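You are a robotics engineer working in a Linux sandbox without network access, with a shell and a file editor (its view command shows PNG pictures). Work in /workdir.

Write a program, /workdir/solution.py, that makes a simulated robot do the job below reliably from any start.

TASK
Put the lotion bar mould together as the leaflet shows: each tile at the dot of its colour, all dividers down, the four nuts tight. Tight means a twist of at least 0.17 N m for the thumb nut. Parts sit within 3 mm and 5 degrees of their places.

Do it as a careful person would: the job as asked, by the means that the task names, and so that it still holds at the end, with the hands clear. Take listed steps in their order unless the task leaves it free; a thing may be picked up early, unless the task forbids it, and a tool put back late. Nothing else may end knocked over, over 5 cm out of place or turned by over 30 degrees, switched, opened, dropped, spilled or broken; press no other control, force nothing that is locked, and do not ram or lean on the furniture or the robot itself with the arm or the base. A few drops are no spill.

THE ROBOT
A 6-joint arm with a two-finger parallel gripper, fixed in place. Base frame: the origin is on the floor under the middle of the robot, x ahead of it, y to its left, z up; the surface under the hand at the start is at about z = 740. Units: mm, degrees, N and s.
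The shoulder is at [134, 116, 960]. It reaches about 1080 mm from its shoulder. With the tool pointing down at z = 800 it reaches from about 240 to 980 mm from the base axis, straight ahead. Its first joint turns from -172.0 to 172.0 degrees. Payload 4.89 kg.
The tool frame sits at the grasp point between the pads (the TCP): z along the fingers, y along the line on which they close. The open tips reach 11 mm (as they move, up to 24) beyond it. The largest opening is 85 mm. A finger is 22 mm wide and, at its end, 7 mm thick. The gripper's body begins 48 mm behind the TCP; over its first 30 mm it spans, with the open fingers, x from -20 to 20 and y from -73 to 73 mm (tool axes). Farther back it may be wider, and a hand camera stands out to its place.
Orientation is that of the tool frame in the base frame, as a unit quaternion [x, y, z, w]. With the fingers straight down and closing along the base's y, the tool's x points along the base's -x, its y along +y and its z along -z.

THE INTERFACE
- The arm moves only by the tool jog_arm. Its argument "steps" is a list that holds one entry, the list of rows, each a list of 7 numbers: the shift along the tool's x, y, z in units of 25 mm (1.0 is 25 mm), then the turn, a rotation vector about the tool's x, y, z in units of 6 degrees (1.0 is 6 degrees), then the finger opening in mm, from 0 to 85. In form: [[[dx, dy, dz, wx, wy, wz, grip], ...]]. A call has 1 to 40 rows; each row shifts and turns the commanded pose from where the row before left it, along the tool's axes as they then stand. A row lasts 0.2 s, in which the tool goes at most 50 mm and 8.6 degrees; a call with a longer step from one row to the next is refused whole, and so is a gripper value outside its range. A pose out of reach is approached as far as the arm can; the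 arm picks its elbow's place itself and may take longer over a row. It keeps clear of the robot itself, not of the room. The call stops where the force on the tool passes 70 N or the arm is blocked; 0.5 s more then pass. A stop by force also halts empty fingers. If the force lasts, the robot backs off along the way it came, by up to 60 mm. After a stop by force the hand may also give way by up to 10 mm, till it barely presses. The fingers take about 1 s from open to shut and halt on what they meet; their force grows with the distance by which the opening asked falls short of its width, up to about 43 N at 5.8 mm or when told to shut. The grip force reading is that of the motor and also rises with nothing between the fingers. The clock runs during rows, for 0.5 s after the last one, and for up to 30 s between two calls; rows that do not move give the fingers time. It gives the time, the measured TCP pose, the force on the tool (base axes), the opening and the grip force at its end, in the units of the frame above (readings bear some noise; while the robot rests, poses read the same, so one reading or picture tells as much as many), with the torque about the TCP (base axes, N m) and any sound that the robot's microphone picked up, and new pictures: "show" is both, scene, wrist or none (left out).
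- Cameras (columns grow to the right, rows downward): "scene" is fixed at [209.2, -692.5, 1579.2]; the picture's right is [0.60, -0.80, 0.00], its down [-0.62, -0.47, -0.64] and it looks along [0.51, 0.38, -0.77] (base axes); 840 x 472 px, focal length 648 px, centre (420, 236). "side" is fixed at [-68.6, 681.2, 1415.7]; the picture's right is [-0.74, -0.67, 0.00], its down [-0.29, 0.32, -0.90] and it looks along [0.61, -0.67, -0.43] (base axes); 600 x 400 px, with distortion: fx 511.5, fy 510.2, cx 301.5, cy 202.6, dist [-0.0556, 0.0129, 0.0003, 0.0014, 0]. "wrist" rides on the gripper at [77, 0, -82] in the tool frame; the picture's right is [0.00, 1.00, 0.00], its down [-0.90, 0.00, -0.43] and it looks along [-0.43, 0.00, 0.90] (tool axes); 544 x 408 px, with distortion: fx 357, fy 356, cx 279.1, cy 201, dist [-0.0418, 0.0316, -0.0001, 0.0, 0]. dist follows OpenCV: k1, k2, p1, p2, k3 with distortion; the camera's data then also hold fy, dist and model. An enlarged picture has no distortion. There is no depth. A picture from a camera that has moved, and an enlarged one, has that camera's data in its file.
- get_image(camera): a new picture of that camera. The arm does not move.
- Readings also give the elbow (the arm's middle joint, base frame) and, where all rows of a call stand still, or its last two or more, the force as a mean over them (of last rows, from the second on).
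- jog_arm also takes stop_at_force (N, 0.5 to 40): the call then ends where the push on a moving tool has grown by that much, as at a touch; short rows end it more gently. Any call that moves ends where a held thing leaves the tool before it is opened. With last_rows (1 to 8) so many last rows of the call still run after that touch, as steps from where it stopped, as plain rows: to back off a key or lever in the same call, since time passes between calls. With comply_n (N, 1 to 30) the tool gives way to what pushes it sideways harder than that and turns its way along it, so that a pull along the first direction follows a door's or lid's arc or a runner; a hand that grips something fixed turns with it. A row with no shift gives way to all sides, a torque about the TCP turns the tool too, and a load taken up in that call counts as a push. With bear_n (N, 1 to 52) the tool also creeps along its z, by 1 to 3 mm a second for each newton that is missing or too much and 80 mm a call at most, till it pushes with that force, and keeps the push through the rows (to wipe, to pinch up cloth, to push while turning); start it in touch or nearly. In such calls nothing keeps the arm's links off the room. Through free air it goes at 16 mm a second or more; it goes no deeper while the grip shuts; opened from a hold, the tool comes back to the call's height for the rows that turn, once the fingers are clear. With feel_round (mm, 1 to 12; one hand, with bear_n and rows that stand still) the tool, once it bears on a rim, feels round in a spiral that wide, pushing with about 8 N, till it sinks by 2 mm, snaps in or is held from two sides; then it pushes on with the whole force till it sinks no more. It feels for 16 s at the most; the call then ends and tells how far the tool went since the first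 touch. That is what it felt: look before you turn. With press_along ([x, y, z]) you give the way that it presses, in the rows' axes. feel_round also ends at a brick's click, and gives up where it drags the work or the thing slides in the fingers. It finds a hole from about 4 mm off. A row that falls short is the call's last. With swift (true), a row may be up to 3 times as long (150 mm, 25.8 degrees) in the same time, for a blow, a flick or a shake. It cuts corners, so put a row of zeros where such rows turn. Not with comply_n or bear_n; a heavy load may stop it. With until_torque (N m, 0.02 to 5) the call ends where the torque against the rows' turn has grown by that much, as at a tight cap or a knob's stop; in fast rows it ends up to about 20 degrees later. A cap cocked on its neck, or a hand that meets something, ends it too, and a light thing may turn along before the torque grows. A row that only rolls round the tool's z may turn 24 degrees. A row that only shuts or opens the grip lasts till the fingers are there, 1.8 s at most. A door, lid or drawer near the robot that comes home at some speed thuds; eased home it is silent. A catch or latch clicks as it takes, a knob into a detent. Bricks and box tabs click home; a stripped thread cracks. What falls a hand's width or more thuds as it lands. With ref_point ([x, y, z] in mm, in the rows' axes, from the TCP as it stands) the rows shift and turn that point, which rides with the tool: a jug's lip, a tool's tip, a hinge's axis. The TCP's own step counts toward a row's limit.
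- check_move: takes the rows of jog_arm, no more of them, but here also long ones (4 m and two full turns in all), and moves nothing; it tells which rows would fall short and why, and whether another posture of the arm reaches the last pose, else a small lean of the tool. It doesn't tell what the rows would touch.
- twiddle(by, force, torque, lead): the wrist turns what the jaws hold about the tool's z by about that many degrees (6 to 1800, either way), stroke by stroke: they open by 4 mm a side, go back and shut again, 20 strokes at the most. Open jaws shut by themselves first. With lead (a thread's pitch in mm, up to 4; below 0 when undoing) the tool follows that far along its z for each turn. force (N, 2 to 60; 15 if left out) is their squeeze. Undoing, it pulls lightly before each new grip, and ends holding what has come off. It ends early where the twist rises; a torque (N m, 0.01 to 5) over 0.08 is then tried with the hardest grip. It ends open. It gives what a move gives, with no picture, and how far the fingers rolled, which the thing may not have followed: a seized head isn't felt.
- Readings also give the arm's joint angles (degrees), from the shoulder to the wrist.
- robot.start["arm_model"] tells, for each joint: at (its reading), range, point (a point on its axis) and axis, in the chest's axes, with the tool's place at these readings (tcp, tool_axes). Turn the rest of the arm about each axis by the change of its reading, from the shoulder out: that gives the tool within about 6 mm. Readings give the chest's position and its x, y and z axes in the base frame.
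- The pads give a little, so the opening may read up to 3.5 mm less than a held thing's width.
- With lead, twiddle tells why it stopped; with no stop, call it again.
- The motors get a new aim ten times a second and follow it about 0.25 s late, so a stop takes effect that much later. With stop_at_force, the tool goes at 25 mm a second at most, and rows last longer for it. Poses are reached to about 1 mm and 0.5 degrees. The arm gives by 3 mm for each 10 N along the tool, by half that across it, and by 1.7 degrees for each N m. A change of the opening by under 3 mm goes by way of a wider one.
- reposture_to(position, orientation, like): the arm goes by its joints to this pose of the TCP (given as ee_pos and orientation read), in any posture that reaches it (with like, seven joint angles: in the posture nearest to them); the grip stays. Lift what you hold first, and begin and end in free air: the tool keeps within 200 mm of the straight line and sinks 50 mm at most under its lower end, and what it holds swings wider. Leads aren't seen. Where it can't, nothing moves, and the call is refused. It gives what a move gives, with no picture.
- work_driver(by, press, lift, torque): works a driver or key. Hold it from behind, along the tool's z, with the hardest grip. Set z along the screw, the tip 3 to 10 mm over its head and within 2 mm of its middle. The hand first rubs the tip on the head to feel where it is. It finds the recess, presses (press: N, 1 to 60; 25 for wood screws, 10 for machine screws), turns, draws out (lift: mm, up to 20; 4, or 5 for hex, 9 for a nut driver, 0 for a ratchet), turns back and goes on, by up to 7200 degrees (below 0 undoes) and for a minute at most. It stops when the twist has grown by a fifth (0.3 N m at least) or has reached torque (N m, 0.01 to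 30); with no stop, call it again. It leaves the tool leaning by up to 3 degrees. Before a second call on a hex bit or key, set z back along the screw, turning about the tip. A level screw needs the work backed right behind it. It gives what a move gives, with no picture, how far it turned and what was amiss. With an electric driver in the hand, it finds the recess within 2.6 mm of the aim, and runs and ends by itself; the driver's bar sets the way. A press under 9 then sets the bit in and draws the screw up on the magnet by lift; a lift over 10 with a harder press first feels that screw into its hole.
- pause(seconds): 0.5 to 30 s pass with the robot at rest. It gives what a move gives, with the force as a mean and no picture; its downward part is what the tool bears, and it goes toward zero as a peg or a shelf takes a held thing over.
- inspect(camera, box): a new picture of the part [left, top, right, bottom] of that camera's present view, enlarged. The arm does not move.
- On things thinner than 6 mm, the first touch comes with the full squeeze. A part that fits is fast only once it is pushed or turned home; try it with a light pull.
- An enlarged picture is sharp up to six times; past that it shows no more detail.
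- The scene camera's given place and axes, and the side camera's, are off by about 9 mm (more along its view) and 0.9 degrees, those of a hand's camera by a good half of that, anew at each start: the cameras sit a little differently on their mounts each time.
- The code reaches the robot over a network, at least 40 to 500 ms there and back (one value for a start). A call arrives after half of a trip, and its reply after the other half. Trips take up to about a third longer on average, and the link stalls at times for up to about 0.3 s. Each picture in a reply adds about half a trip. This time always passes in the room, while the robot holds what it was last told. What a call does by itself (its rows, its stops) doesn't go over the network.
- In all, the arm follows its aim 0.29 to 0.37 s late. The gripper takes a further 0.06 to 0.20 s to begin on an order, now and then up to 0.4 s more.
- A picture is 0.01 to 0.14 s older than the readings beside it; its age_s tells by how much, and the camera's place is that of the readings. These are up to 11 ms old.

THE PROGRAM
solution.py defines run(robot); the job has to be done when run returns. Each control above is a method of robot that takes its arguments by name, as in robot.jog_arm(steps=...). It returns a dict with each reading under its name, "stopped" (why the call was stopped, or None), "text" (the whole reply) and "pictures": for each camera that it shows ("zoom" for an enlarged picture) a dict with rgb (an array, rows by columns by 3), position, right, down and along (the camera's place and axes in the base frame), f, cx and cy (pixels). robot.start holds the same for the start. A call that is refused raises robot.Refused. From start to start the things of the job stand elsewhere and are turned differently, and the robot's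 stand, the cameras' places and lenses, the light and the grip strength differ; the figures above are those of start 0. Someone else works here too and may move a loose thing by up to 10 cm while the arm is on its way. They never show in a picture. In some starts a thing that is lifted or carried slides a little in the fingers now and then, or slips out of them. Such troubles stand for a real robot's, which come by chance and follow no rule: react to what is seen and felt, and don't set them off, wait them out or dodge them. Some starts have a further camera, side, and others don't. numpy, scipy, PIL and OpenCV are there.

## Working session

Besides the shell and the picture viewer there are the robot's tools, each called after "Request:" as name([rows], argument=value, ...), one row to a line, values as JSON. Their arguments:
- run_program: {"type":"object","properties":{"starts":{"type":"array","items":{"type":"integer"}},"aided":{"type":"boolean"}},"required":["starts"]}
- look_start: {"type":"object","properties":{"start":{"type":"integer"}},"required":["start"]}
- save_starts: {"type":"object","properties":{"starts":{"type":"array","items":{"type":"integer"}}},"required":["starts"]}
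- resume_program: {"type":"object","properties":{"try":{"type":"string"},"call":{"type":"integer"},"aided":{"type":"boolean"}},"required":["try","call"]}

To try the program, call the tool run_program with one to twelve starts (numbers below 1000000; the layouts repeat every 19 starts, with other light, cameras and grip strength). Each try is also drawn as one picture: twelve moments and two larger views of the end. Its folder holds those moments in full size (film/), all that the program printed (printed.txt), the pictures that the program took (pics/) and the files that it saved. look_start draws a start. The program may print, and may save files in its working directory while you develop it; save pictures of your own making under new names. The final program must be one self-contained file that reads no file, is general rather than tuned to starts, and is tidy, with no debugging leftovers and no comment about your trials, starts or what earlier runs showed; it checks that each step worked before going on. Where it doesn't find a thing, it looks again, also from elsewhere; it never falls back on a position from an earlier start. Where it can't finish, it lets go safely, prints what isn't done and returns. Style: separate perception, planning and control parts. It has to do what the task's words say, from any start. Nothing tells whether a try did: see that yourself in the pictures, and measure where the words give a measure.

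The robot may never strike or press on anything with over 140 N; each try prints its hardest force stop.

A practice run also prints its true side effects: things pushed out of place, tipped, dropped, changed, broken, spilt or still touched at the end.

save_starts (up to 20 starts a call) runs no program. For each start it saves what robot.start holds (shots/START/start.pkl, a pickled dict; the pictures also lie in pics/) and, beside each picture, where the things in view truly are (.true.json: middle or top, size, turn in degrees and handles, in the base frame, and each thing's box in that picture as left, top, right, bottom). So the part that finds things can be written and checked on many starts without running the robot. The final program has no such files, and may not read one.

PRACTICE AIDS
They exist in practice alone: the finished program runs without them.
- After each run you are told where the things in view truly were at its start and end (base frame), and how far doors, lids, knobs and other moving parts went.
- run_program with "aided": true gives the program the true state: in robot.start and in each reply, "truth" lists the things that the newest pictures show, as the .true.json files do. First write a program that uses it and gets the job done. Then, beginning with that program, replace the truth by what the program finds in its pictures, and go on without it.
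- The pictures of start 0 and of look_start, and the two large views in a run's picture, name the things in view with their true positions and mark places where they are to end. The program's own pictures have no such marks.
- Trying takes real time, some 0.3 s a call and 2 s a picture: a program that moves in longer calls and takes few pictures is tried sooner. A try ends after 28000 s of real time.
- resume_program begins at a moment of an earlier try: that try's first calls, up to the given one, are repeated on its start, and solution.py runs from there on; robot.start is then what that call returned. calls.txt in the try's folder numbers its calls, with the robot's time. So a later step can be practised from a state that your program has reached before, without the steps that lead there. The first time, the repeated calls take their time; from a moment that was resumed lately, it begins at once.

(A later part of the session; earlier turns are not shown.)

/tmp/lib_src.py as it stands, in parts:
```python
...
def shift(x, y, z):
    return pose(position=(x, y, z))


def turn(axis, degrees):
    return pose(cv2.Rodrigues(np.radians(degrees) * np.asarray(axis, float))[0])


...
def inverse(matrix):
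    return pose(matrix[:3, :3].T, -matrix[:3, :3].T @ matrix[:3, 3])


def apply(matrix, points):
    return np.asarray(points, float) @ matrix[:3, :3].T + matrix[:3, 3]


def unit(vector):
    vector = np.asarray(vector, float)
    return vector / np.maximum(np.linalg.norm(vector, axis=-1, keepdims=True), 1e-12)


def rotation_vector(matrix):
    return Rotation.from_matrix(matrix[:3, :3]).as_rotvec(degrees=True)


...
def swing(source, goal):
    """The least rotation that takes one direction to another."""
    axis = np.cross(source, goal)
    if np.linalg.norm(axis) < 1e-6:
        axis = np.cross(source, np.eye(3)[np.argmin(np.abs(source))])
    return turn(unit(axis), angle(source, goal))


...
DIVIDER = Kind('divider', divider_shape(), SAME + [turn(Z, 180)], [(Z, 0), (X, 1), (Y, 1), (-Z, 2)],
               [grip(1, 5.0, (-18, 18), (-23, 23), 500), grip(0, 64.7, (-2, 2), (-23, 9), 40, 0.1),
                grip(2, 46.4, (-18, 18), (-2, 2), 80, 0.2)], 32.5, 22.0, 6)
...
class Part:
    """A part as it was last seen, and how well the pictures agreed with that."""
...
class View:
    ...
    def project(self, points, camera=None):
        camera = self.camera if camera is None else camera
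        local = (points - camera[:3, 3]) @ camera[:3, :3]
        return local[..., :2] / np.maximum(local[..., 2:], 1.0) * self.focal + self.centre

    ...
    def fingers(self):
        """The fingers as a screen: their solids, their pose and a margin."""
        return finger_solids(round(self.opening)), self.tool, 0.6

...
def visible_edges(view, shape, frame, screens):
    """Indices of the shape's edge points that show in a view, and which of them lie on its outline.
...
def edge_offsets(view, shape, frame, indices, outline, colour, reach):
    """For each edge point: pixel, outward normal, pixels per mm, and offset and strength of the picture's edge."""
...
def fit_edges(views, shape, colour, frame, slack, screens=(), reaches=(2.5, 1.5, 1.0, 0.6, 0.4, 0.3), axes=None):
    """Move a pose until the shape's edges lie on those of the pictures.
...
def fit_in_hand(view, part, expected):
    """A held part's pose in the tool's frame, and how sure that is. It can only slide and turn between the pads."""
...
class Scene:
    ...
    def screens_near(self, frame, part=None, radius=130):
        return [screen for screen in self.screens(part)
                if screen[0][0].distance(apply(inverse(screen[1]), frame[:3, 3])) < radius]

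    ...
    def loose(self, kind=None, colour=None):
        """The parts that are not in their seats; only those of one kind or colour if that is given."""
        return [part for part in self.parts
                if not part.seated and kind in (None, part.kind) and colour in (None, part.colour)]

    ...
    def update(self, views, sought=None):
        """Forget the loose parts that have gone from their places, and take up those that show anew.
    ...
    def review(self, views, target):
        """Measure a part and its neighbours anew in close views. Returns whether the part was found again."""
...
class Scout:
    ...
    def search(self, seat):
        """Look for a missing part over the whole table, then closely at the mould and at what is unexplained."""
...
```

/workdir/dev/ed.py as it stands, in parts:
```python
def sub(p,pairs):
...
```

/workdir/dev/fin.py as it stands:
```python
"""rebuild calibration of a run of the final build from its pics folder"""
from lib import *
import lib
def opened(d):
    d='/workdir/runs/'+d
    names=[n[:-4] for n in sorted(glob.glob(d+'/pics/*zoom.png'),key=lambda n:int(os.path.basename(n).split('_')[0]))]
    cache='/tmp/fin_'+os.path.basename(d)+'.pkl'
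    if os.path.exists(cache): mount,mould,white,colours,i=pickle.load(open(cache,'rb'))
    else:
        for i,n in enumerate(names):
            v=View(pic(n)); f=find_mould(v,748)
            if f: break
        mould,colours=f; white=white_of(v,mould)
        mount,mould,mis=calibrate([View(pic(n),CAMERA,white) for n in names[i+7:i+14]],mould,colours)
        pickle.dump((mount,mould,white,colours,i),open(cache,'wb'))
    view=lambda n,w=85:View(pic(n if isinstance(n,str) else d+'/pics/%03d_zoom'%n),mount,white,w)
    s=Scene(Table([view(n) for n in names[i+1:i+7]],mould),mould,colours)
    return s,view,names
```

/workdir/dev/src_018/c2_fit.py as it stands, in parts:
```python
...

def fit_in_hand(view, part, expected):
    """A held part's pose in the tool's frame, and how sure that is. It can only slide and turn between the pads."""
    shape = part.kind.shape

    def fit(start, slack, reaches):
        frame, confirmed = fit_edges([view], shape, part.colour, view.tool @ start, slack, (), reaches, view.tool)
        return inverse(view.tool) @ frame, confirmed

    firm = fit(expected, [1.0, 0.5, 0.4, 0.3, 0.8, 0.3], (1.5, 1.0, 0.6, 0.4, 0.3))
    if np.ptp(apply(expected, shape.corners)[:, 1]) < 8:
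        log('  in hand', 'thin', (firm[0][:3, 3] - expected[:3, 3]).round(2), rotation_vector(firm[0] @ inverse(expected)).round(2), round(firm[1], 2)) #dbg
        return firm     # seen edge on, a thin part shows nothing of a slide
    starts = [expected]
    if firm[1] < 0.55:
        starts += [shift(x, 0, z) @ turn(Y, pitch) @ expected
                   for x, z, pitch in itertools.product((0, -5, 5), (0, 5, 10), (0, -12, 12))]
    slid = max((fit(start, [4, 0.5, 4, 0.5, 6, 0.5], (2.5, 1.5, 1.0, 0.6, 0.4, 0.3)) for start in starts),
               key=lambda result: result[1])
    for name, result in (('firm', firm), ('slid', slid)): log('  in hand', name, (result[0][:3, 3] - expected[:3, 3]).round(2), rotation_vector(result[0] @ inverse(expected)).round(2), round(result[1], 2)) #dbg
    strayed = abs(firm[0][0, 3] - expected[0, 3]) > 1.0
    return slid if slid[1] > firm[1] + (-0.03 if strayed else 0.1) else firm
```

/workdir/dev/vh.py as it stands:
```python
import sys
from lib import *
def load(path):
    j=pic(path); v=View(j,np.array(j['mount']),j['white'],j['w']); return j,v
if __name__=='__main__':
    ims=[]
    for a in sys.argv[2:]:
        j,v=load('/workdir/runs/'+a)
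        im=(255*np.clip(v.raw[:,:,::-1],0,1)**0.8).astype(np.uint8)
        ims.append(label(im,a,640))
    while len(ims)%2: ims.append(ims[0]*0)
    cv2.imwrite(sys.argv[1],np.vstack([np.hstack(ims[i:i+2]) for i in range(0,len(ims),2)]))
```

```bash
cd /workdir/dev; export OMP_NUM_THREADS=1; cat > t_ih.py <<'E'
"""collect in-hand divider pictures with their expected holds"""
from vh import *
import re
data=[]
for d in sorted(glob.glob('/workdir/runs/01[567]_*')):
    L=open(d+'/log.txt').read().split('\n')
    for i,l in enumerate(L):
        if 'in hand thin' in l:
            p=re.search(r'p\d\d\d',L[i-1])[0]
            k=max(k for k in range(i) if L[k].startswith('  pick'))
            pp=[re.search(r'p\d\d\d',x)[0] for x in L[k:i] if re.match(r'\s+p\d\d\d',x)]
            if len(pp)!=2: continue
            j,v=load(d+'/'+p); j0,v0=load(d+'/'+pp[0])
            place=np.array([float(x) for x in re.findall(r'-?\d+\.?\d*',L[k])[:3]])
            ds=[np.array(f) for kind,c,f,s in j['parts'] if kind=='divider']
            f=min(ds,key=lambda f:np.linalg.norm(f[:3,3]-place))
            nums=[float(x) for x in re.findall(r'-?\d+\.?\d*',L[k])]
            tp=np.array(nums[5:8])
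            kk=[x for x in L[k:i] if 'jog 2 ' in x and 'stop_at' not in x]
            if not kk: continue
            n=[float(x) for x in re.findall(r'-?\d+\.?\d*',kk[0])]
            at=np.array(n[1:4])+np.array(n[4:7])
            # planned rotation: nearest multiple of 15 degrees about y
            rel=inverse(v0.tool)@f
            cands=[swing(Y,s*Y)@turn(Y,r) for s in (1,-1) for r in range(0,360,15)]
            R=max(cands,key=lambda c:np.sum(c[:3,:3]*rel[:3,:3]))
            tool=f@inverse(R); tool[:3,3]=at
            e=inverse(tool)@f; e[1,3]=0
            left=[x for x in L[i:i+14] if 'left' in x or 'feel' in x]
            data.append((d+'/'+p,e,sum('feel' in x for x in left),l.strip()))
pickle.dump(data,open('/tmp/ih.pkl','wb')); print(len(data))
for x in data:
    if x[2]: print(x[0],x[1][:3,3],x[3])
E
python3 t_ih.py
cat > t_76b.py <<'E'
from fin import *
lib.log=print
s,view,names=opened('018_start76')
V=[view(414),view(417)]
s.update(V); 
v0=view(421,23); 
p=min(s.loose(DIVIDER),key=lambda p:np.linalg.norm(p.place-v0.tool[:3,3])); s.review(V,p)
f,c=fit_edges([v0],DIVIDER.shape,'white',p.frame,[1.5,1.5,.2,.1,.1,2],s.screens_near(p.frame,p)); print(f,c)
e=inverse(v0.tool@shift(0,0,50))@f; print(e)
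R=max([swing(Y,s*Y)@turn(Y,r) for s in (1,-1) for r in range(0,360,15)],key=lambda c:np.sum(c[:3,:3]*e[:3,:3]))
e=shift(0,0,24.9)@R
ims=[]
for n in (366,428,435,437):
    v=view(n,4.7); print(fit_in_hand(v,p,e)[1])
    im=(255*np.clip(v.rgb[:,:,::-1],0,1)**0.7).astype(np.uint8); print(im.shape)
    for x,z in ((-18,1.7),(18,1.7),(32.35,15.7),(32.35,48.1)):
        q=v.project(apply(v.tool,np.array([(x,-6,z),(x,-3.5,z),(x,3.5,z),(x,6,z)]))).round().astype(int)
        cv2.line(im,tuple(q[0]),tuple(q[1]),(0,255,0)); cv2.line(im,tuple(q[2]),tuple(q[3]),(0,255,0))
    h,w=im.shape[:2]; ims.append(cv2.resize(im[h//4:,w//2-70:w//2+90],None,fx=2,fy=2,interpolation=cv2.INTER_CUBIC))
cv2.imwrite('/tmp/m1.png',np.hstack(ims))
E
python3 t_76b.py
```

```text
103
found white [ 801. -553.  765.] ('divider', array([ 805., -582.,  755.]), 0.27)
found white [ 775. -549.  765.] ('divider', array([ 785., -584.,  806.]), 0.2)
found white [ 773. -591.  765.] ('divider', array([ 797., -623.,  772.]), 0.69)
found white [ 773. -591.  765.] ('divider', array([ 796., -547.,  772.]), 0.75)
found white [ 773. -591.  765.] ('divider', array([ 797., -585.,  772.]), 0.77)
  review False white [ 805.1 -581.6  754.9] ('divider', array([ 775.1, -614.3,  772.2]), array([0., 2.])) 0.17
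  review False white [ 796.8 -622.9  772.2] ('divider', array([ 796.8, -622.8,  772.2]), array([0., 0.])) 0.71
  review False white [ 796.9 -585.1  772.2] ('divider', array([ 796.9, -585.1,  772.2]), array([0., 0.])) 0.76
  review True white [ 796.2 -547.3  772.2] ('divider', array([ 796.2, -547.3,  772.2]), array([0., 0.])) 0.76
[[   1.     -0.01    0.    796.52]
 [   0.01    1.     -0.   -547.53]
 [  -0.      0.      1.    772.2 ]
 [   0.      0.      0.      1.  ]] 0.868914128831554
[[-0.97  0.   -0.26 -0.04]
 [ 0.    1.   -0.    1.72]
 [ 0.26 -0.   -0.97 25.55]
 [ 0.    0.    0.    1.  ]]
  in hand thin [-0.04  0.28  0.  ] [-0.02  0.    0.03] 0.48
0.4771074309567463
(410, 544, 3)
  in hand thin [-0.03 -0.05 -0.01] [ 0.01  0.04 -0.  ] 0.56
0.55900131271717
(410, 544, 3)
  in hand thin [-0.12  0.18 -0.01] [-0.03  0.01  0.  ] 0.34
0.3440997878689704
(410, 544, 3)
  in hand thin [0.12 0.18 0.03] [-0.03  0.02  0.  ] 0.36
0.3595726655910062
(410, 544, 3)
```

```bash
cd /workdir/dev; export OMP_NUM_THREADS=1; cat > t_76b.py <<'E'
from fin import *
s,view,names=opened('018_start76')
e=shift(0,0,25.5)@turn(Y,180+15)
print(e)
ims=[]
for n in (428,435,437):
    v=view(n,4.7)
    im=(255*np.clip(v.rgb[:,:,::-1],0,1)**0.7).astype(np.uint8); im=cv2.resize(im,None,fx=3,fy=3,interpolation=cv2.INTER_CUBIC)
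    for x,z in ((18,23.2),(-18,23.2),(-32.35,9.2),(-32.35,-23.2)):
        q=((v.project(apply(v.tool@e,np.array([(x,-6,z),(x,-3.5,z),(x,3.5,z),(x,6,z)])))+.5)*3-.5).round().astype(int)
        cv2.line(im,tuple(q[0]),tuple(q[1]),(0,255,0)); cv2.line(im,tuple(q[2]),tuple(q[3]),(0,255,0))
    h,w=im.shape[:2]; ims.append(im[h//4:,w//2-200:w//2+240])
cv2.imwrite('/tmp/m1.png',np.hstack(ims))
E
python3 t_76b.py
```

```text
[[-0.97  0.   -0.26  0.  ]
 [ 0.    1.    0.    0.  ]
 [ 0.26  0.   -0.97 25.5 ]
 [ 0.    0.    0.    1.  ]]
```

View /tmp/m1.png

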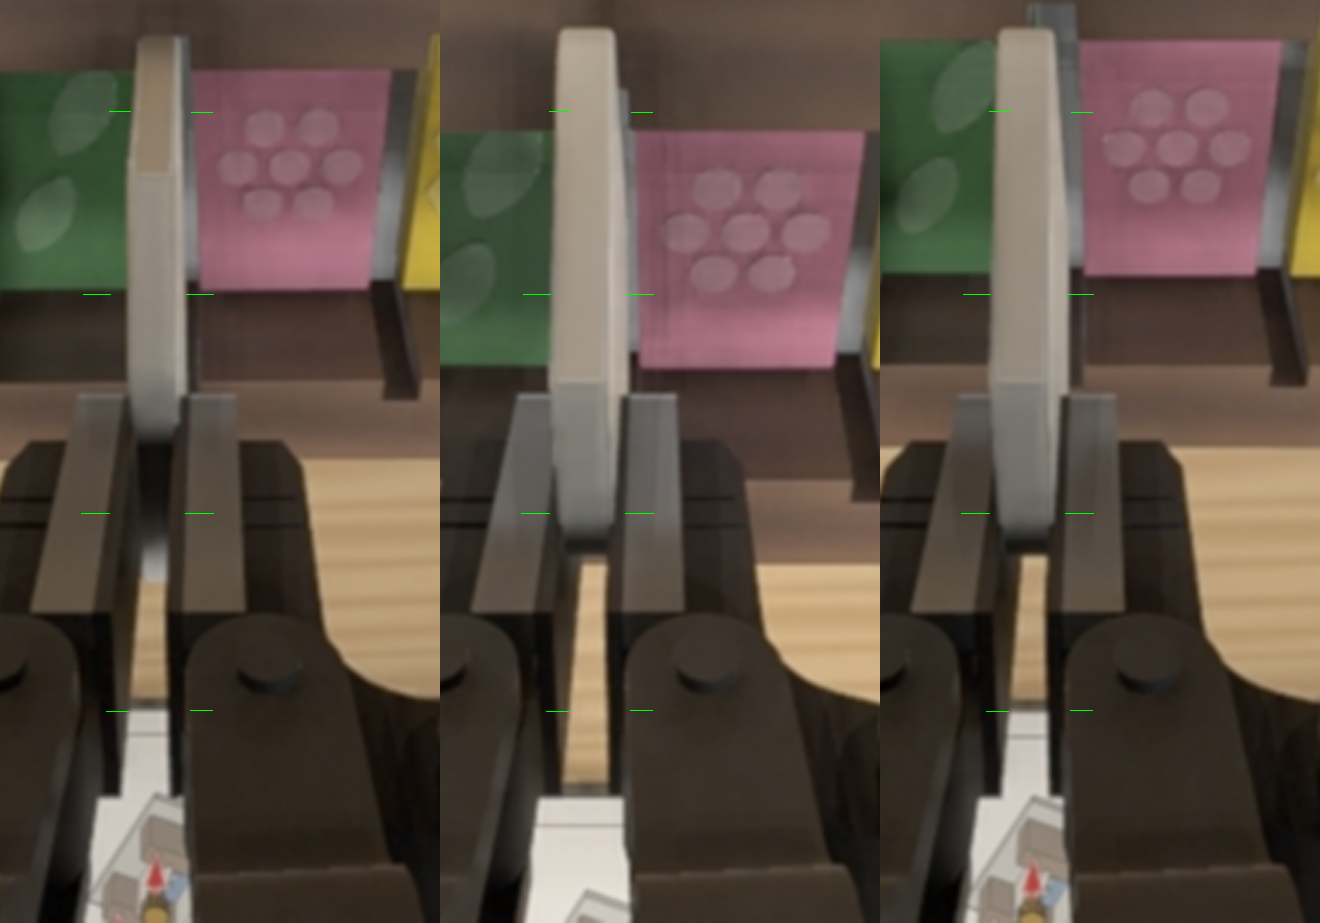

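```bash
cd /workdir/dev; export OMP_NUM_THREADS=1; cat > t_ih2.py <<'E'
from vh import *
data=pickle.load(open('/tmp/ih.pkl','rb'))
def crop(v,e,z=2):
    im=(255*np.clip(v.rgb[:,:,::-1],0,1)**0.7).astype(np.uint8); im=cv2.resize(im,None,fx=z,fy=z,interpolation=cv2.INTER_CUBIC)
    if e[0,0]<0: e=e@turn(Z,180)
    for x,zz in ((-18,23.2),(18,23.2),(32.35,9.2),(32.35,-23.2)):
        q=((v.project(apply(v.tool@e,np.array([(x,-6,zz),(x,-3.5,zz),(x,3.5,zz),(x,6,zz)])))+.5)*z-.5).round().astype(int)
        cv2.line(im,tuple(q[0]),tuple(q[1]),(0,255,0)); cv2.line(im,tuple(q[2]),tuple(q[3]),(0,255,0))
    h,w=im.shape[:2]; return im[h//5:,w//2-32*z:w//2+42*z].copy()
if __name__=='__main__':
    lean=[x for x in data if abs(x[1][0,2])>0.1]; rest=[x for x in data if abs(x[1][0,2])<0.1]
    print(len(lean),len(rest))
    ims=[]
    for n,e,_,l in lean[:6]+rest[::16]:
        j,v=load(n); print(n,e[:3,3],e[0,2],l); ims.append(crop(v,e))
    cv2.imwrite('/tmp/m1.png',np.hstack(ims))
E
python3 t_ih2.py
```

```text
14 89
/workdir/runs/016_start14/p106 [ 0.33  0.   26.1 ] -0.25881904510252074 in hand thin [-0.29  0.13 -0.06] [-0.08  0.12 -0.03] 0.86
/workdir/runs/016_start14/p123 [ 2.67  0.   26.06] -0.4999999999999999 in hand thin [-0.51  0.15 -0.1 ] [-0.11  0.14  0.  ] 0.85
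/workdir/runs/016_start2/p080 [ 7.05  0.   24.89] -0.7071067811865471 in hand thin [0.46 0.15 0.03] [ 0.01 -0.18  0.03] 0.75
/workdir/runs/016_start7/p085 [ 0.24  0.   20.64] -0.9999999999999999 in hand thin [0.09 0.49 0.02] [ 0.1  -0.02  0.04] 0.75
/workdir/runs/016_start7/p095 [ 6.87  0.   25.34] -0.7071067811865477 in hand thin [ 0.07  0.29 -0.01] [0.04 0.03 0.04] 0.89
/workdir/runs/016_start9/p138 [15.72  0.   23.16] -0.7071067811865475 in hand thin [-0.14  0.11 -0.01] [-0.09  0.02 -0.  ] 0.78
/workdir/runs/016_start14/p083 [-0.15  0.   24.29] 1.1879214689167143e-16 in hand thin [ 0.22  0.15 -0.02] [-0.06  0.05 -0.01] 0.88
/workdir/runs/016_start7/p112 [ 0.17  0.   23.7 ] 1.3278209512044676e-16 in hand thin [-0.28  0.32 -0.05] [0.02 0.04 0.05] 0.82
/workdir/runs/017_start58/p082 [ 1.13  0.   24.99] -1.1587114993343208e-16 in hand thin [ 0.4   0.23 -0.01] [ 0.05 -0.07  0.07] 0.79
/workdir/runs/017_start61/p088 [-2.09  0.   24.59] -1.2874943496711882e-16 in hand thin [-0.01 -0.25 -0.03] [-0.01 -0.03 -0.04] 0.73
/workdir/runs/017_start64/p103 [ 0.01  0.   24.69] 1.2379564161875912e-16 in hand thin [-0.38  0.28 -0.05] [0.06 0.05 0.03] 0.74
/workdir/runs/017_start67/p082 [-0.07  0.   24.5 ] 1.2107879003887182e-16 in hand thin [-0.04 -0.12 -0.03] [-0.01  0.   -0.02] 0.75
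```

View /tmp/m1.png

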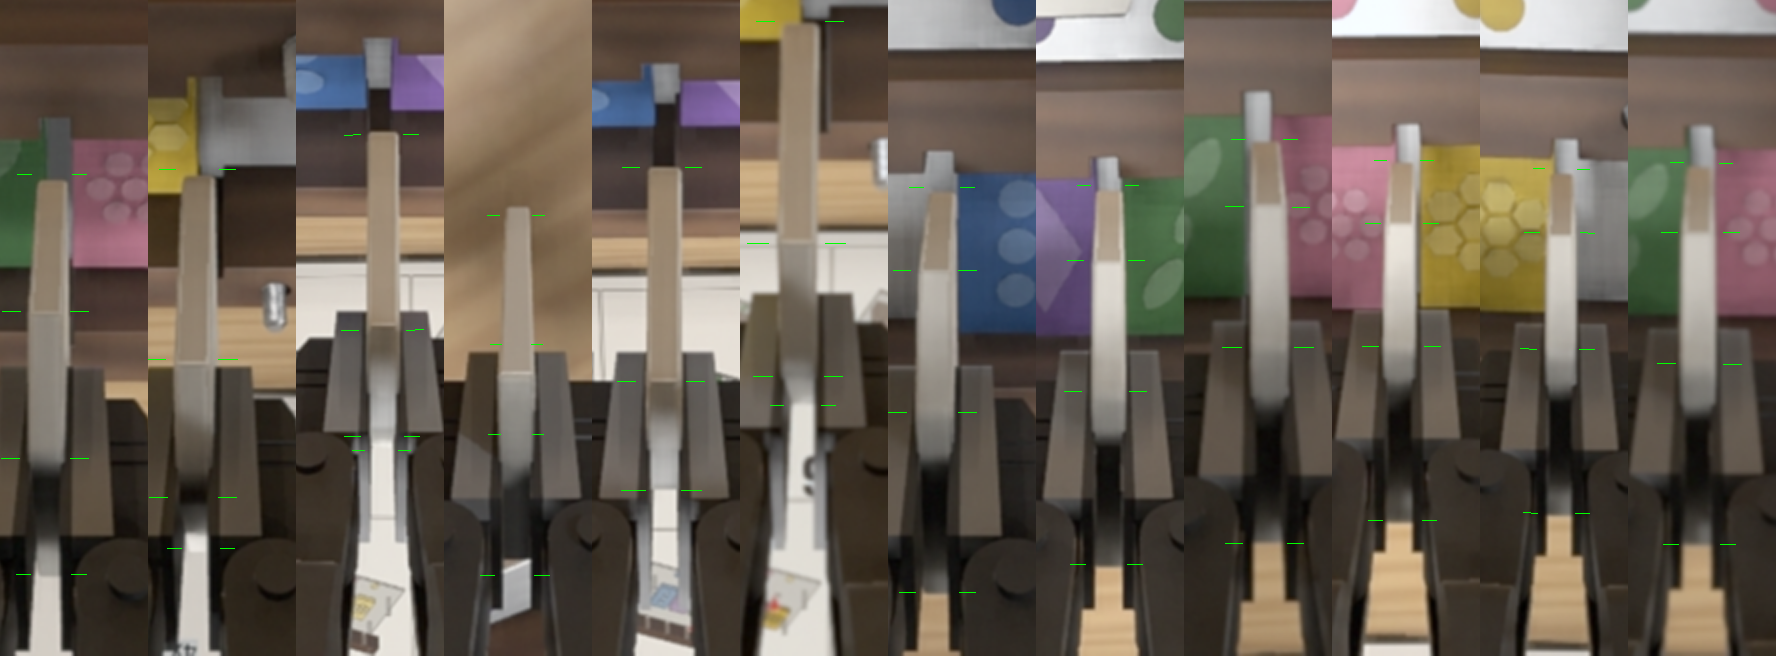

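```bash
cd /workdir/dev; export OMP_NUM_THREADS=1; cat > t_76b.py <<'E'
from fin import *
from t_ih2 import crop
from scipy.optimize import least_squares
s,view,names=opened('018_start76')
e0=shift(0,0,24.9)@turn(Y,180); e=shift(0,0,25.5)@turn(Y,180+15)
ims=[crop(view(n,4.7),x,3) for n,x in ((307,e0),(337,e0),(366,e0),(428,e),(435,e),(472,e),(500,e))]
cv2.imwrite('/tmp/m1.png',np.hstack(ims))
P=np.array([(-32.35,0,-23.2),(-32.35,0,9.2),(-18,0,23.2),(18,0,23.2)])
for n,ys in ((428,[38-9,175,440,580]),(435,[28-9,380,525,553])):
    v=view(n); ys=(np.array(ys)+.5)/3-.5+102
    for use in ([0,1,3],[0,1,2,3]):
        r=least_squares(lambda q:(v.project(apply(v.tool@shift(q[0],0,q[1])@turn(Y,q[2])@e,P))[:,1]-ys)[use],[0,0,0]); print(n,r.x,r.fun)
E
python3 t_76b.py
```

```text
428 [ 6.63 14.47 -0.06] [0. 0. 0.]
428 [5.93 9.49 6.12] [-4.26  9.35 -9.16  4.08]
435 [-0.79  5.39 35.88] [-0. -0. -0.]
435 [-1.82  8.6  35.12] [ 1.45 -4.07  4.88 -2.47]
```

View /tmp/m1.png

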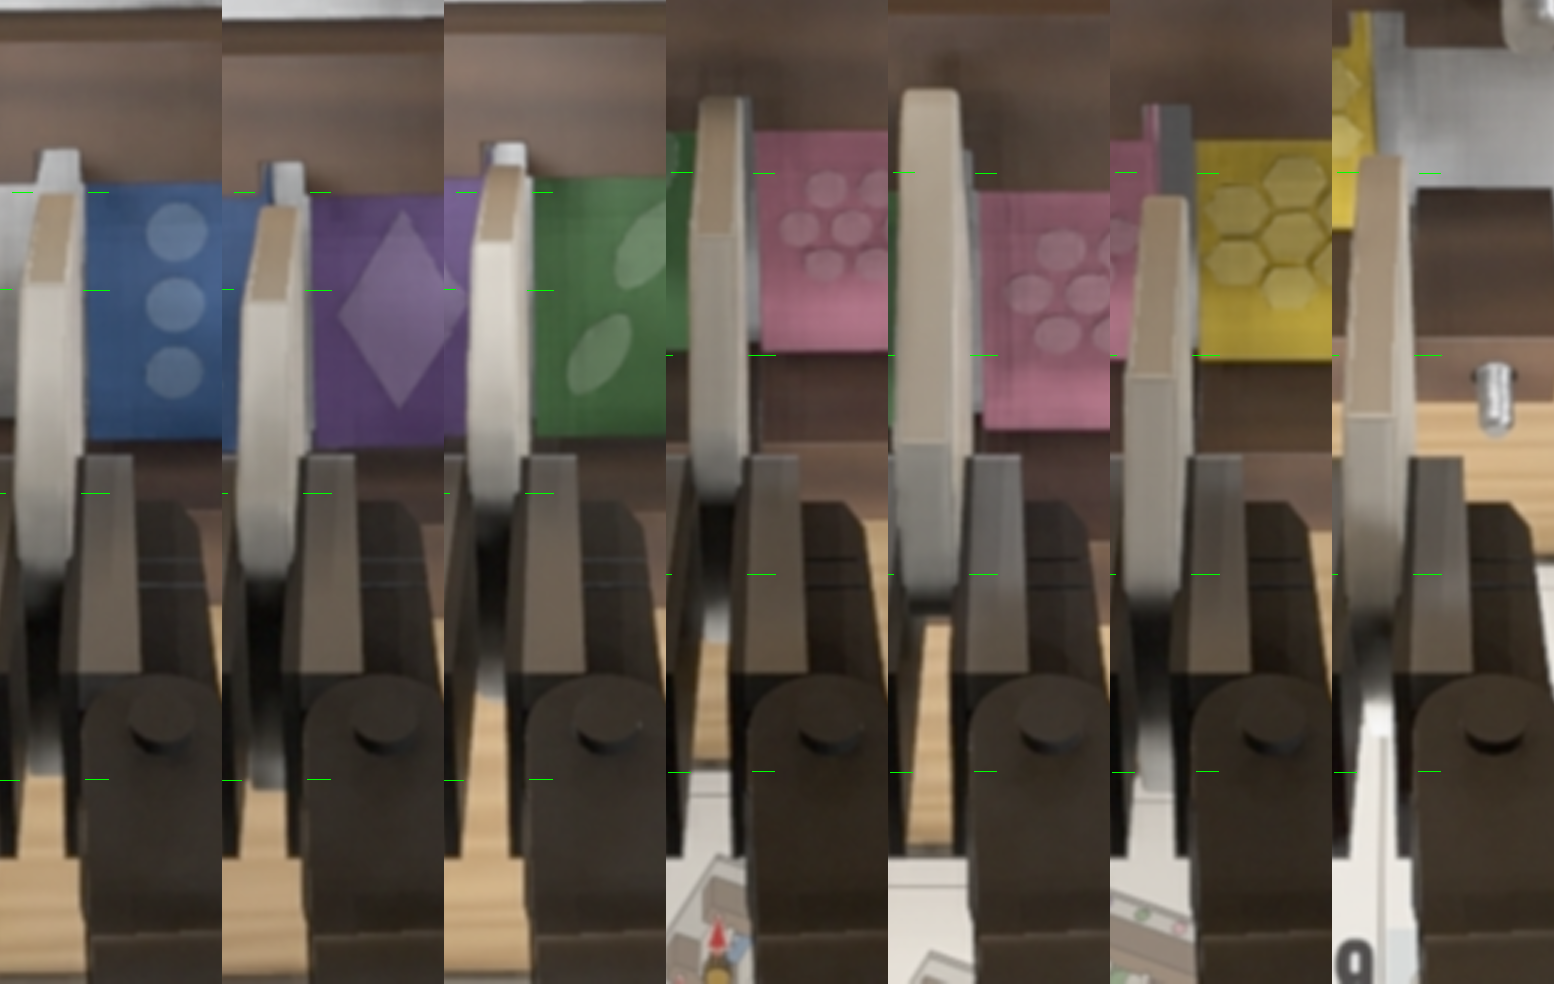

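```bash
cd /workdir/dev; export OMP_NUM_THREADS=1; cat > t_ih3.py <<'E'
from fin import *
from vh import load
from t_ih2 import crop
def rim_match(view, part, frame):
    shape = part.kind.shape
    indices, outline = visible_edges(view, shape, frame, [view.fingers()])
    short = np.abs(shape.tangents[indices] @ frame[:3, :3].T @ view.tool[:3, 1]) > 0.9
    if not short.any(): return 0,[]
    px, _, scales, offsets, strength = edge_offsets(view, shape, frame, indices[short], outline[short], part.colour, 0.8)
    v=strength * np.exp(-0.5 * (offsets / scales / 0.8) ** 2)
    return np.mean(v), (px[:,1].round(),(offsets/scales).round(1),strength.round(1))
def scan(v,e,verbose=False):
    p=Part(DIVIDER,'white',e)
    down=unit(-v.tool[2,:3]*[1,0,1])
    S=np.arange(-2,22,0.5)
    sc=np.array([rim_match(v,p,v.tool@shift(*down*s)@e)[0] for s in S])
    k=sc.argmax(); far=np.abs(S-S[k])>2.5
    return S[k],sc[k],sc[4],S[far][sc[far].argmax()],sc[far].max(),rim_match(v,p,v.tool@shift(*down*S[k])@e)[1] if verbose else ''
if __name__=='__main__':
    data=pickle.load(open('/tmp/ih.pkl','rb'))
    for n,e,_,l in data:
        j,v=load(n); r=scan(v,e,1); print(n[14:],e[:3,3].round(1),round(e[0,2],1),np.round(r[:5],2),*(r[5][1:] if r[1]<0.55 else ''))
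    s,view,names=opened('018_start76')
    e0=shift(0,0,24.9)@turn(Y,180); e=shift(0,0,25.5)@turn(Y,180+15)
    for n,x in ((307,e0),(337,e0),(366,e0),(428,e),(435,e),(437,e),(472,e)):
        r=scan(view(n,4.7),x,1); print(n,np.round(r[:5],2),*r[5])
E
python3 t_ih3.py
```

```text
016_start14/p083 [-0.1  0.  24.3] 0.0 [ 0.    0.81  0.81 21.    0.42]
016_start14/p094 [-0.   0.  24.2] 0.0 [0.   0.78 0.78 3.   0.41]
016_start14/p100 [-6.1  0.  25. ] 0.0 [ 0.    0.75  0.75 20.5   0.45]
016_start14/p106 [ 0.3  0.  26.1] -0.3 [-0.5   0.87  0.68 18.5   0.44]
016_start14/p117 [ 0.   0.  24.2] 0.0 [ 0.    0.82  0.82 18.    0.38]
016_start14/p123 [ 2.7  0.  26.1] -0.5 [-1.    0.92  0.64 20.5   0.58]
016_start16/p143 [ 0.4  0.  24. ] 0.0 [-0.5   0.68  0.67  5.    0.43]
016_start16/p153 [-0.5  0.  24.7] 0.0 [-0.5   0.71  0.65  6.5   0.45]
016_start16/p161 [-1.2  0.  24.6] 0.0 [-1.    0.75  0.65  6.    0.42]
016_start16/p174 [ 0.1  0.  23.8] 0.0 [0.   0.79 0.79 3.   0.44]
016_start16/p182 [ 0.8  0.  25. ] 0.0 [-0.5   0.68  0.65  2.5   0.43]
016_start16/p190 [-5.9  0.  24. ] 0.0 [-0.5   0.69  0.67 10.    0.45]
016_start2/p069 [ 0.   0.  24.1] 0.0 [-0.5   0.78  0.75 17.5   0.45]
016_start2/p080 [ 7.1  0.  24.9] -0.7 [ 1.    0.76  0.55 18.    0.63]
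016_start2/p090 [-1.2  0.  26.1] 0.0 [-0.5   0.8   0.8  16.5   0.44]
016_start2/p101 [-0.9  0.  24.6] 0.0 [0.   0.83 0.83 7.5  0.44]
016_start2/p107 [ 1.1  0.  24. ] 0.0 [-0.5   0.83  0.79  6.5   0.41]
016_start2/p113 [-1.5  0.  25.3] 0.0 [-0.5   0.86  0.84  7.    0.41]
016_start7/p085 [ 0.2  0.  20.6] -1.0 [6.   0.71 0.16 3.   0.59]
016_start7/p089 [ 0.8  0.  25. ] 0.0 [-0.5   0.75  0.71  4.    0.49]
016_start7/p095 [ 6.9  0.  25.3] -0.7 [ 0.    1.    1.   11.    0.57]
016_start7/p112 [ 0.2  0.  23.7] 0.0 [-1.    0.76  0.59 10.    0.43]
016_start7/p118 [ 0.2  0.  24.7] 0.0 [-0.5   0.78  0.68 20.5   0.42]
016_start7/p129 [-0.4  0.  25.6] 0.0 [-0.5   0.8   0.71  6.    0.43]
016_start7/p156 [ 0.   0.  24.9] 0.0 [6.   0.77 0.22 3.   0.49]
016_start9/p079 [ 0.4  0.  24.9] -0.0 [0.   0.81 0.81 3.   0.56]
016_start9/p085 [ 0.7  0.  24. ] -0.0 [0.5  0.86 0.84 3.5  0.55]
016_start9/p091 [ 0.8  0.  25.1] -0.0 [-0.5   0.82  0.82  3.    0.57]
016_start9/p104 [-0.5  0.  23. ] 0.0 [ 0.5   0.8   0.8  18.    0.38]
016_start9/p110 [ 1.   0.  25.3] 0.0 [-1.5   0.79  0.6   1.5   0.3 ]
016_start9/p138 [15.7  0.  23.2] -0.7 [ 0.    0.87  0.87 19.    0.53]
017_start57/p064 [ 0.8  0.  25.1] 0.0 [-0.5   0.71  0.69  2.5   0.49]
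017_start57/p070 [-0.   0.  24.5] 0.0 [-0.5   0.79  0.71 18.    0.4 ]
017_start57/p076 [-0.3  0.  23.1] 0.0 [-0.5   0.8   0.79 11.5   0.43]
017_start57/p093 [ 1.3  0.  25.1] -0.0 [0.   0.84 0.84 5.   0.4 ]
017_start57/p099 [-0.7  0.  25.6] -0.3 [-0.5   0.86  0.81  6.5   0.3 ]
017_start57/p105 [ 4.   0.  24.7] -0.5 [-1.5   0.87  0.56  2.    0.57]
017_start58/p064 [-0.4  0.  23.5] 0.0 [0.5  0.82 0.77 4.   0.4 ]
017_start58/p070 [ 0.8  0.  23.2] 0.0 [-0.5   0.79  0.74  4.    0.37]
017_start58/p076 [-1.9  0.  23.3] 0.0 [ 0.    0.81  0.81 15.5   0.43]
017_start58/p082 [ 1.1  0.  25. ] -0.0 [0.   0.81 0.81 3.   0.42]
017_start58/p088 [ 1.5  0.  24.3] 0.0 [-1.    0.75  0.66  5.5   0.38]
017_start58/p094 [ 0.   0.  25.2] -0.3 [0.   0.82 0.82 7.   0.35]
017_start59/p069 [-1.1  0.  24.7] 0.0 [-0.5   0.83  0.76 10.5   0.43]
017_start59/p075 [ 1.4  0.  24.8] 0.0 [-0.5   0.77  0.67  4.    0.43]
017_start59/p081 [ 0.   0.  25.8] 0.0 [0.   0.83 0.83 3.   0.5 ]
017_start59/p087 [ 1.   0.  25.6] 0.0 [-1.    0.82  0.72  2.    0.48]
017_start59/p093 [-0.1  0.  24.6] 0.0 [-0.5   0.88  0.83  4.5   0.49]
017_start59/p099 [ 1.2  0.  24.4] 0.0 [-1.    0.8   0.67  4.5   0.4 ]
017_start60/p064 [ 0.8  0.  25.1] 0.0 [-0.5   0.76  0.72  2.5   0.51]
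017_start60/p070 [ 0.8  0.  25.1] 0.0 [-0.5   0.78  0.71  2.5   0.48]
017_start60/p076 [-0.4  0.  25.2] 0.0 [-0.5   0.74  0.63 21.5   0.4 ]
017_start60/p082 [ 1.1  0.  24.5] 0.0 [-1.5   0.79  0.51  7.5   0.42]
017_start60/p088 [-0.7  0.  25.4] -0.3 [-0.5   0.84  0.76 18.    0.4 ]
017_start60/p094 [ 0.9  0.  24.5] -0.3 [-1.    0.8   0.62  5.5   0.38]
017_start61/p064 [ 0.9  0.  23.7] 0.0 [-0.5   0.84  0.8   2.5   0.49]
017_start61/p070 [-0.   0.  24.9] -0.0 [-0.5   0.83  0.79  4.    0.43]
017_start61/p076 [-0.4  0.  24.5] -0.0 [-0.5   0.82  0.75 21.5   0.43]
017_start61/p082 [ 0.4  0.  25.1] 0.0 [-1.    0.88  0.73 17.    0.44]
017_start61/p088 [-2.1  0.  24.6] -0.0 [-0.5   0.87  0.77  7.5   0.42]
017_start61/p094 [-0.6  0.  24.6] -0.3 [-0.5   0.89  0.83  7.    0.4 ]
017_start62/p072 [ 0.5  0.  24.4] 0.0 [-1.    0.75  0.64 16.5   0.46]
017_start62/p078 [-0.4  0.  23.8] 0.0 [-0.5   0.74  0.7  20.5   0.38]
017_start62/p084 [-0.6  0.  25.2] 0.0 [-0.5   0.85  0.85  5.5   0.43]
017_start62/p090 [-0.5  0.  24. ] 0.0 [-0.5   0.82  0.75 20.    0.37]
017_start62/p096 [-0.1  0.  24.4] 0.0 [-1.    0.8   0.72 19.    0.44]
017_start62/p102 [-0.8  0.  25.5] 0.0 [-0.5   0.87  0.82 18.    0.41]
017_start63/p069 [ 0.9  0.  24.8] 0.0 [-0.5   0.72  0.67  8.    0.38]
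017_start63/p075 [ 0.3  0.  24.9] -0.0 [-1.    0.75  0.57  3.5   0.37]
017_start63/p081 [ 0.5  0.  23.6] 0.0 [-0.5   0.82  0.77 17.5   0.4 ]
017_start63/p087 [ 0.5  0.  25.7] 0.0 [-1.    0.78  0.61  4.5   0.45]
017_start63/p093 [ 1.2  0.  26.4] -0.3 [-1.5   0.7   0.49  6.    0.31]
017_start63/p099 [ 0.6  0.  26.3] -0.3 [-1.5   0.75  0.59  6.5   0.37]
017_start64/p069 [-0.2  0.  25.4] 0.0 [-0.5   0.77  0.73  9.    0.45]
017_start64/p075 [-0.9  0.  24.1] 0.0 [-0.5   0.81  0.78  6.5   0.43]
017_start64/p083 [-0.2  0.  25.1] 0.0 [-1.    0.85  0.78  5.5   0.51]
017_start64/p091 [-0.7  0.  24.7] 0.0 [-0.5   0.74  0.66  6.    0.47]
017_start64/p097 [-0.7  0.  24.9] 0.0 [-0.5   0.77  0.7   6.    0.44]
017_start64/p103 [ 0.   0.  24.7] 0.0 [-1.    0.71  0.57  5.5   0.42]
017_start65/p065 [ 0.7  0.  25.4] 0.0 [-0.5   0.74  0.65 15.5   0.49]
017_start65/p071 [ 0.4  0.  24. ] 0.0 [-0.5   0.84  0.84 20.5   0.4 ]
017_start65/p077 [-0.5  0.  24.6] 0.0 [ 0.    0.82  0.82 21.5   0.43]
017_start65/p083 [ 0.7  0.  25.4] 0.0 [0.5  0.88 0.82 3.5  0.53]
017_start65/p089 [ 0.4  0.  24. ] 0.0 [0.   0.83 0.83 6.   0.42]
017_start65/p095 [ 0.5  0.  23.5] 0.0 [-0.5   0.83  0.8  13.5   0.4 ]
017_start66/p064 [ 0.5  0.  23.3] 0.0 [ 0.5   0.79  0.78 20.    0.42]
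017_start66/p070 [ 0.8  0.  24. ] 0.0 [0.5  0.82 0.81 3.5  0.51]
017_start66/p078 [ 0.5  0.  23.8] 0.0 [-0.5   0.82  0.8  21.    0.47]
017_start66/p086 [ 0.7  0.  24. ] -0.0 [-0.5   0.78  0.72 20.5   0.44]
017_start66/p092 [ 0.3  0.  24. ] 0.0 [ 0.    0.85  0.85 19.    0.39]
017_start66/p098 [-1.   0.  24.4] -0.0 [0.   0.78 0.78 3.   0.39]
017_start67/p064 [-0.8  0.  24. ] 0.0 [0.   0.75 0.75 5.5  0.38]
017_start67/p070 [ 0.8  0.  25.6] 0.0 [-1.    0.79  0.66 10.    0.37]
017_start67/p076 [ 1.1  0.  24.4] 0.0 [-0.5   0.8   0.74  3.5   0.39]
017_start67/p082 [-0.1  0.  24.5] 0.0 [-0.5   0.76  0.73  4.5   0.33]
017_start67/p088 [-1.1  0.  23.4] 0.0 [-0.5   0.79  0.77 20.    0.38]
017_start67/p094 [-0.7  0.  24.9] 0.0 [-0.5   0.69  0.65 16.5   0.36]
017_start68/p064 [-0.3  0.  24.3] 0.0 [0.   0.7  0.7  5.   0.48]
017_start68/p070 [ 0.1  0.  24.6] 0.0 [-0.5   0.75  0.74  2.5   0.45]
017_start68/p076 [ 0.2  0.  24.8] 0.0 [-0.5   0.83  0.79 17.    0.44]
017_start68/p082 [-0.1  0.  24.5] 0.0 [-0.5   0.77  0.75  4.5   0.42]
017_start68/p088 [-0.  0. 25.] 0.0 [-0.5   0.78  0.69  4.5   0.38]
017_start68/p094 [ 0.4  0.  24.7] 0.0 [-1.    0.77  0.56  4.5   0.4 ]
307 [0.5  0.83 0.8  3.5  0.5 ] [178. 178. 178. 145. 145. 145. 245. 245. 245. 340. 340.] [ 0.1  0.1  0.1 -0.2 -0.2 -0.3  0.4 -0.4 -0.   0.   0. ] [0.8 0.9 0.9 1.  1.  1.  0.6 0.6 0.6 1.  1. ]
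337 [-2.    0.66  0.24 14.    0.51] [181. 181. 181. 147. 147. 147. 250. 250. 250. 347. 347.] [-0.3 -0.3 -0.4 -1.1 -1.  -1.1  0.7 -0.1  0.1 -0.4 -0.4] [1.  1.  1.  1.  1.  1.  0.7 0.6 0.6 1.  1. ]
366 [12.5   0.78  0.37 16.    0.5 ] [164. 164. 164. 137. 137. 137. 224. 224. 224. 315.] [ 0.6  0.4  0.4  0.   0.   0.   0.6  0.7  0.6 -0.5] [1.  1.  1.  1.  1.  1.  0.7 0.7 0.7 1. ]
428 [19.    0.65  0.39 16.    0.46] [161. 161. 161. 114. 114. 114. 224. 224. 224. 292.] [ 0.6  0.6  0.6 -0.1  0.   0.   0.5  0.3  0.3  1.6] [0.7 0.9 0.9 1.  1.  1.  0.6 0.7 0.5 1. ]
435 [-1.5   0.43  0.1  21.5   0.43] [203. 203. 203. 141. 141. 141. 277. 277. 277. 343. 343.] [-0.3 -0.3 -0.  -0.  -0.4 -0.4 -0.1  0.1  0.1 -0.2 -0.4] [0.1 0.1 0.1 0.2 0.1 0.1 1.  1.  1.  0.6 0.7]
437 [17.    0.47  0.33 -2.    0.44] [165. 165. 165. 117. 117. 117. 229. 229. 229. 297.] [-0.  -0.6  0.3 -0.2 -0.1  0.2 -0.   0.   0.   1.2] [0.1 0.1 0.1 0.7 0.4 0.5 0.7 1.  1.  0.5]
472 [-2.    0.64  0.17 17.    0.37] [205. 205. 205. 142. 142. 142. 279. 279. 279. 345. 345.] [-0.8 -0.3 -0.8 -1.6 -1.6 -1.6  0.3  0.4  0.2  0.3  0.4] [0.9 0.9 1.  1.  1.  1.  1.  1.  1.  1.  1. ]
```

```bash
cd /workdir/dev; export OMP_NUM_THREADS=1; cat > /tmp/e.py <<'E'
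from ed import sub
sub('c2_fit.py',[(('def fit_in_hand(',None),'''def rim_agreement(view, part, held):
    """How well a picture confirms the short edges across the rim of a thin part, given its pose in the tool's frame."""
    shape, frame = part.kind.shape, view.tool @ held
    indices, outline = visible_edges(view, shape, frame, [view.fingers()])
    short = np.abs(shape.tangents[indices] @ held[1, :3]) > 0.9
    if not short.any():
        return 0.0
    *_, scales, offsets, strength = edge_offsets(view, shape, frame, indices[short], outline[short], part.colour, 0.8)
    return np.mean(strength * np.exp(-0.5 * (offsets / scales / 0.8) ** 2))


def fit_in_hand(view, part, expected):
    """A held part's pose in the tool's frame, and how sure that is. It can only slide and turn between the pads.

    A thin part shows only its rim. That tells how far it has slid down, but not how it lies once it has turned.
    """
    shape = part.kind.shape

    def fit(start, slack=(1.0, 0.5, 0.4, 0.3, 0.8, 0.3), reaches=(1.5, 1.0, 0.6, 0.4, 0.3)):
        frame, confirmed = fit_edges([view], shape, part.colour, view.tool @ start, slack, (), reaches, view.tool)
        return inverse(view.tool) @ frame, confirmed

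    if np.ptp(apply(expected, shape.corners)[:, 1]) < 8:
        down = unit(view.tool[2, :3] * [-1, 0, -1])
        slide = max(np.arange(-2, 22, 0.5), key=lambda mm: rim_agreement(view, part, shift(*mm * down) @ expected))
        frame, confirmed = fit(shift(*slide * down) @ expected if slide > 1.5 else expected)
        log('  in hand', 'thin', slide, (frame[:3, 3] - expected[:3, 3]).round(2), rotation_vector(frame @ inverse(expected)).round(2), round(confirmed, 2), round(rim_agreement(view, part, frame), 2)) #dbg
        return frame, confirmed * (rim_agreement(view, part, frame) > 0.55)
    firm, starts = fit(expected), [expected]
    if firm[1] < 0.55:
        starts += [shift(x, 0, z) @ turn(Y, pitch) @ expected
                   for x, z, pitch in itertools.product((0, -5, 5), (0, 5, 10), (0, -12, 12))]
    slid = max((fit(start, [4, 0.5, 4, 0.5, 6, 0.5], (2.5, 1.5, 1.0, 0.6, 0.4, 0.3)) for start in starts),
               key=lambda result: result[1])
    for name, result in (('firm', firm), ('slid', slid)): log('  in hand', name, (result[0][:3, 3] - expected[:3, 3]).round(2), rotation_vector(result[0] @ inverse(expected)).round(2), round(result[1], 2)) #dbg
    strayed = abs(firm[0][0, 3] - expected[0, 3]) > 1.0
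    return slid if slid[1] > firm[1] + (-0.03 if strayed else 0.1) else firm
''')])
E
PYTHONPATH=. python3 /tmp/e.py; tail -42 src/c2_fit.py | head -8
cat > t_ih4.py <<'E'
from fin import *
from vh import load
import lib,time
out=[]
lib.log=lambda *a: out.append(a)
data=pickle.load(open('/tmp/ih.pkl','rb'))
t=time.time()
for n,e,_,l in data:
    j,v=load(n); fit_in_hand(v,Part(DIVIDER,'white',e),e); a=out[-1]
    if a[2]>1.5 or a[-1]<0.7: print(n[14:],*a[2:])
print(np.sort([a[-1] for a in out])[:12],(time.time()-t)/len(data))
s,view,names=opened('018_start76')
e0=shift(0,0,24.9)@turn(Y,180); e=shift(0,0,25.5)@turn(Y,180+15)
for n,x in ((307,e0),(337,e0),(366,e0),(428,e),(435,e),(437,e),(472,e)):
    fit_in_hand(view(n,4.7),Part(DIVIDER,'white',x),x); print(n,*out[-1][2:])
E
python3 t_ih4.py
```

```text
        values += step
        confirmed = np.mean(strength * np.exp(-0.5 * ((offsets - jacobian @ step) / (1.5 * noise)) ** 2))
    return pivot @ twist(values) @ rest, confirmed


def rim_agreement(view, part, held):
    """How well a picture confirms the short edges across the rim of a thin part, given its pose in the tool's frame."""
    shape, frame = part.kind.shape, view.tool @ held
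016_start16/p143 -0.5 [-0.14 -0.28 -0.04] [-0.04  0.02 -0.04] 0.73 0.67
016_start16/p182 -0.5 [-0.   -0.29 -0.04] [-0.05 -0.03 -0.04] 0.78 0.68
016_start16/p190 -0.5 [ 0.19 -0.23 -0.01] [-0.04 -0.07 -0.04] 0.65 0.62
016_start2/p080 1.0 [0.44 0.15 0.03] [ 0.01 -0.17  0.03] 0.75 0.63
016_start7/p085 6.0 [-0.27  0.41  5.96] [0.01 0.03 0.07] 0.84 0.75
016_start7/p156 6.0 [0.19 0.31 6.03] [0.05 0.01 0.04] 0.79 0.76
017_start57/p064 -0.5 [-0.13  0.39 -0.07] [-0.   -0.02  0.08] 0.83 0.65
017_start59/p099 -1.0 [-0.09 -0.17 -0.01] [-0.   -0.02 -0.01] 0.81 0.68
017_start60/p064 -0.5 [ 0.22  0.2  -0.04] [ 0.   -0.09  0.04] 0.8 0.61
017_start60/p070 -0.5 [ 0.14  0.15 -0.04] [ 0.   -0.02  0.02] 0.79 0.69
017_start60/p076 -0.5 [-0.07  0.14 -0.04] [-0.    0.08  0.03] 0.79 0.68
017_start60/p082 -1.5 [-0.25  0.15 -0.05] [-0.    0.12  0.03] 0.8 0.66
017_start63/p075 -1.0 [-0.14 -0.13 -0.03] [-0.01  0.06 -0.02] 0.75 0.65
017_start63/p093 -1.5 [ 0.01 -0.1  -0.02] [-0.01  0.02 -0.02] 0.7 0.48
017_start64/p091 -0.5 [-0.01  0.27 -0.04] [ 0.05 -0.01  0.03] 0.83 0.67
017_start64/p103 -1.0 [-0.36  0.28 -0.05] [0.06 0.05 0.03] 0.74 0.68
017_start67/p064 0.0 [ 0.29 -0.08  0.02] [-0.02  0.   -0.01] 0.74 0.68
017_start67/p094 -0.5 [-0.04 -0.24 -0.03] [ 0.02  0.03 -0.05] 0.7 0.67
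017_start68/p064 0.0 [ 0.29 -0.39 -0.02] [-0.06 -0.1  -0.05] 0.81 0.6
017_start68/p094 -1.0 [-0.33 -0.44 -0.05] [-0.03  0.06 -0.07] 0.74 0.69
[0.48 0.6  0.61 0.62 0.63 0.65 0.65 0.66 0.67 0.67 0.67 0.68] 0.20139828006040703
307 0.5 [ 0.31 -0.12  0.03] [-0.05 -0.   -0.05] 0.82 0.81
337 -2.0 [-0.19 -0.05 -0.02] [-0.05  0.    0.01] 0.68 0.33
366 12.5 [ 0.41 -0.17 12.52] [-0.07 -0.04 -0.08] 0.77 0.75
428 19.0 [ 4.92 -0.57 18.36] [ 0.04 -0.04 -0.04] 0.81 0.63
435 -1.5 [0.04 0.16 0.01] [-0.03  0.    0.  ] 0.32 0.11
437 17.0 [ 4.08 -0.11 16.49] [ 0.01 -0.01 -0.  ] 0.4 0.43
472 -2.0 [-0.02 -0.05 -0.01] [-0.04 -0.    0.01] 0.6 0.12
```

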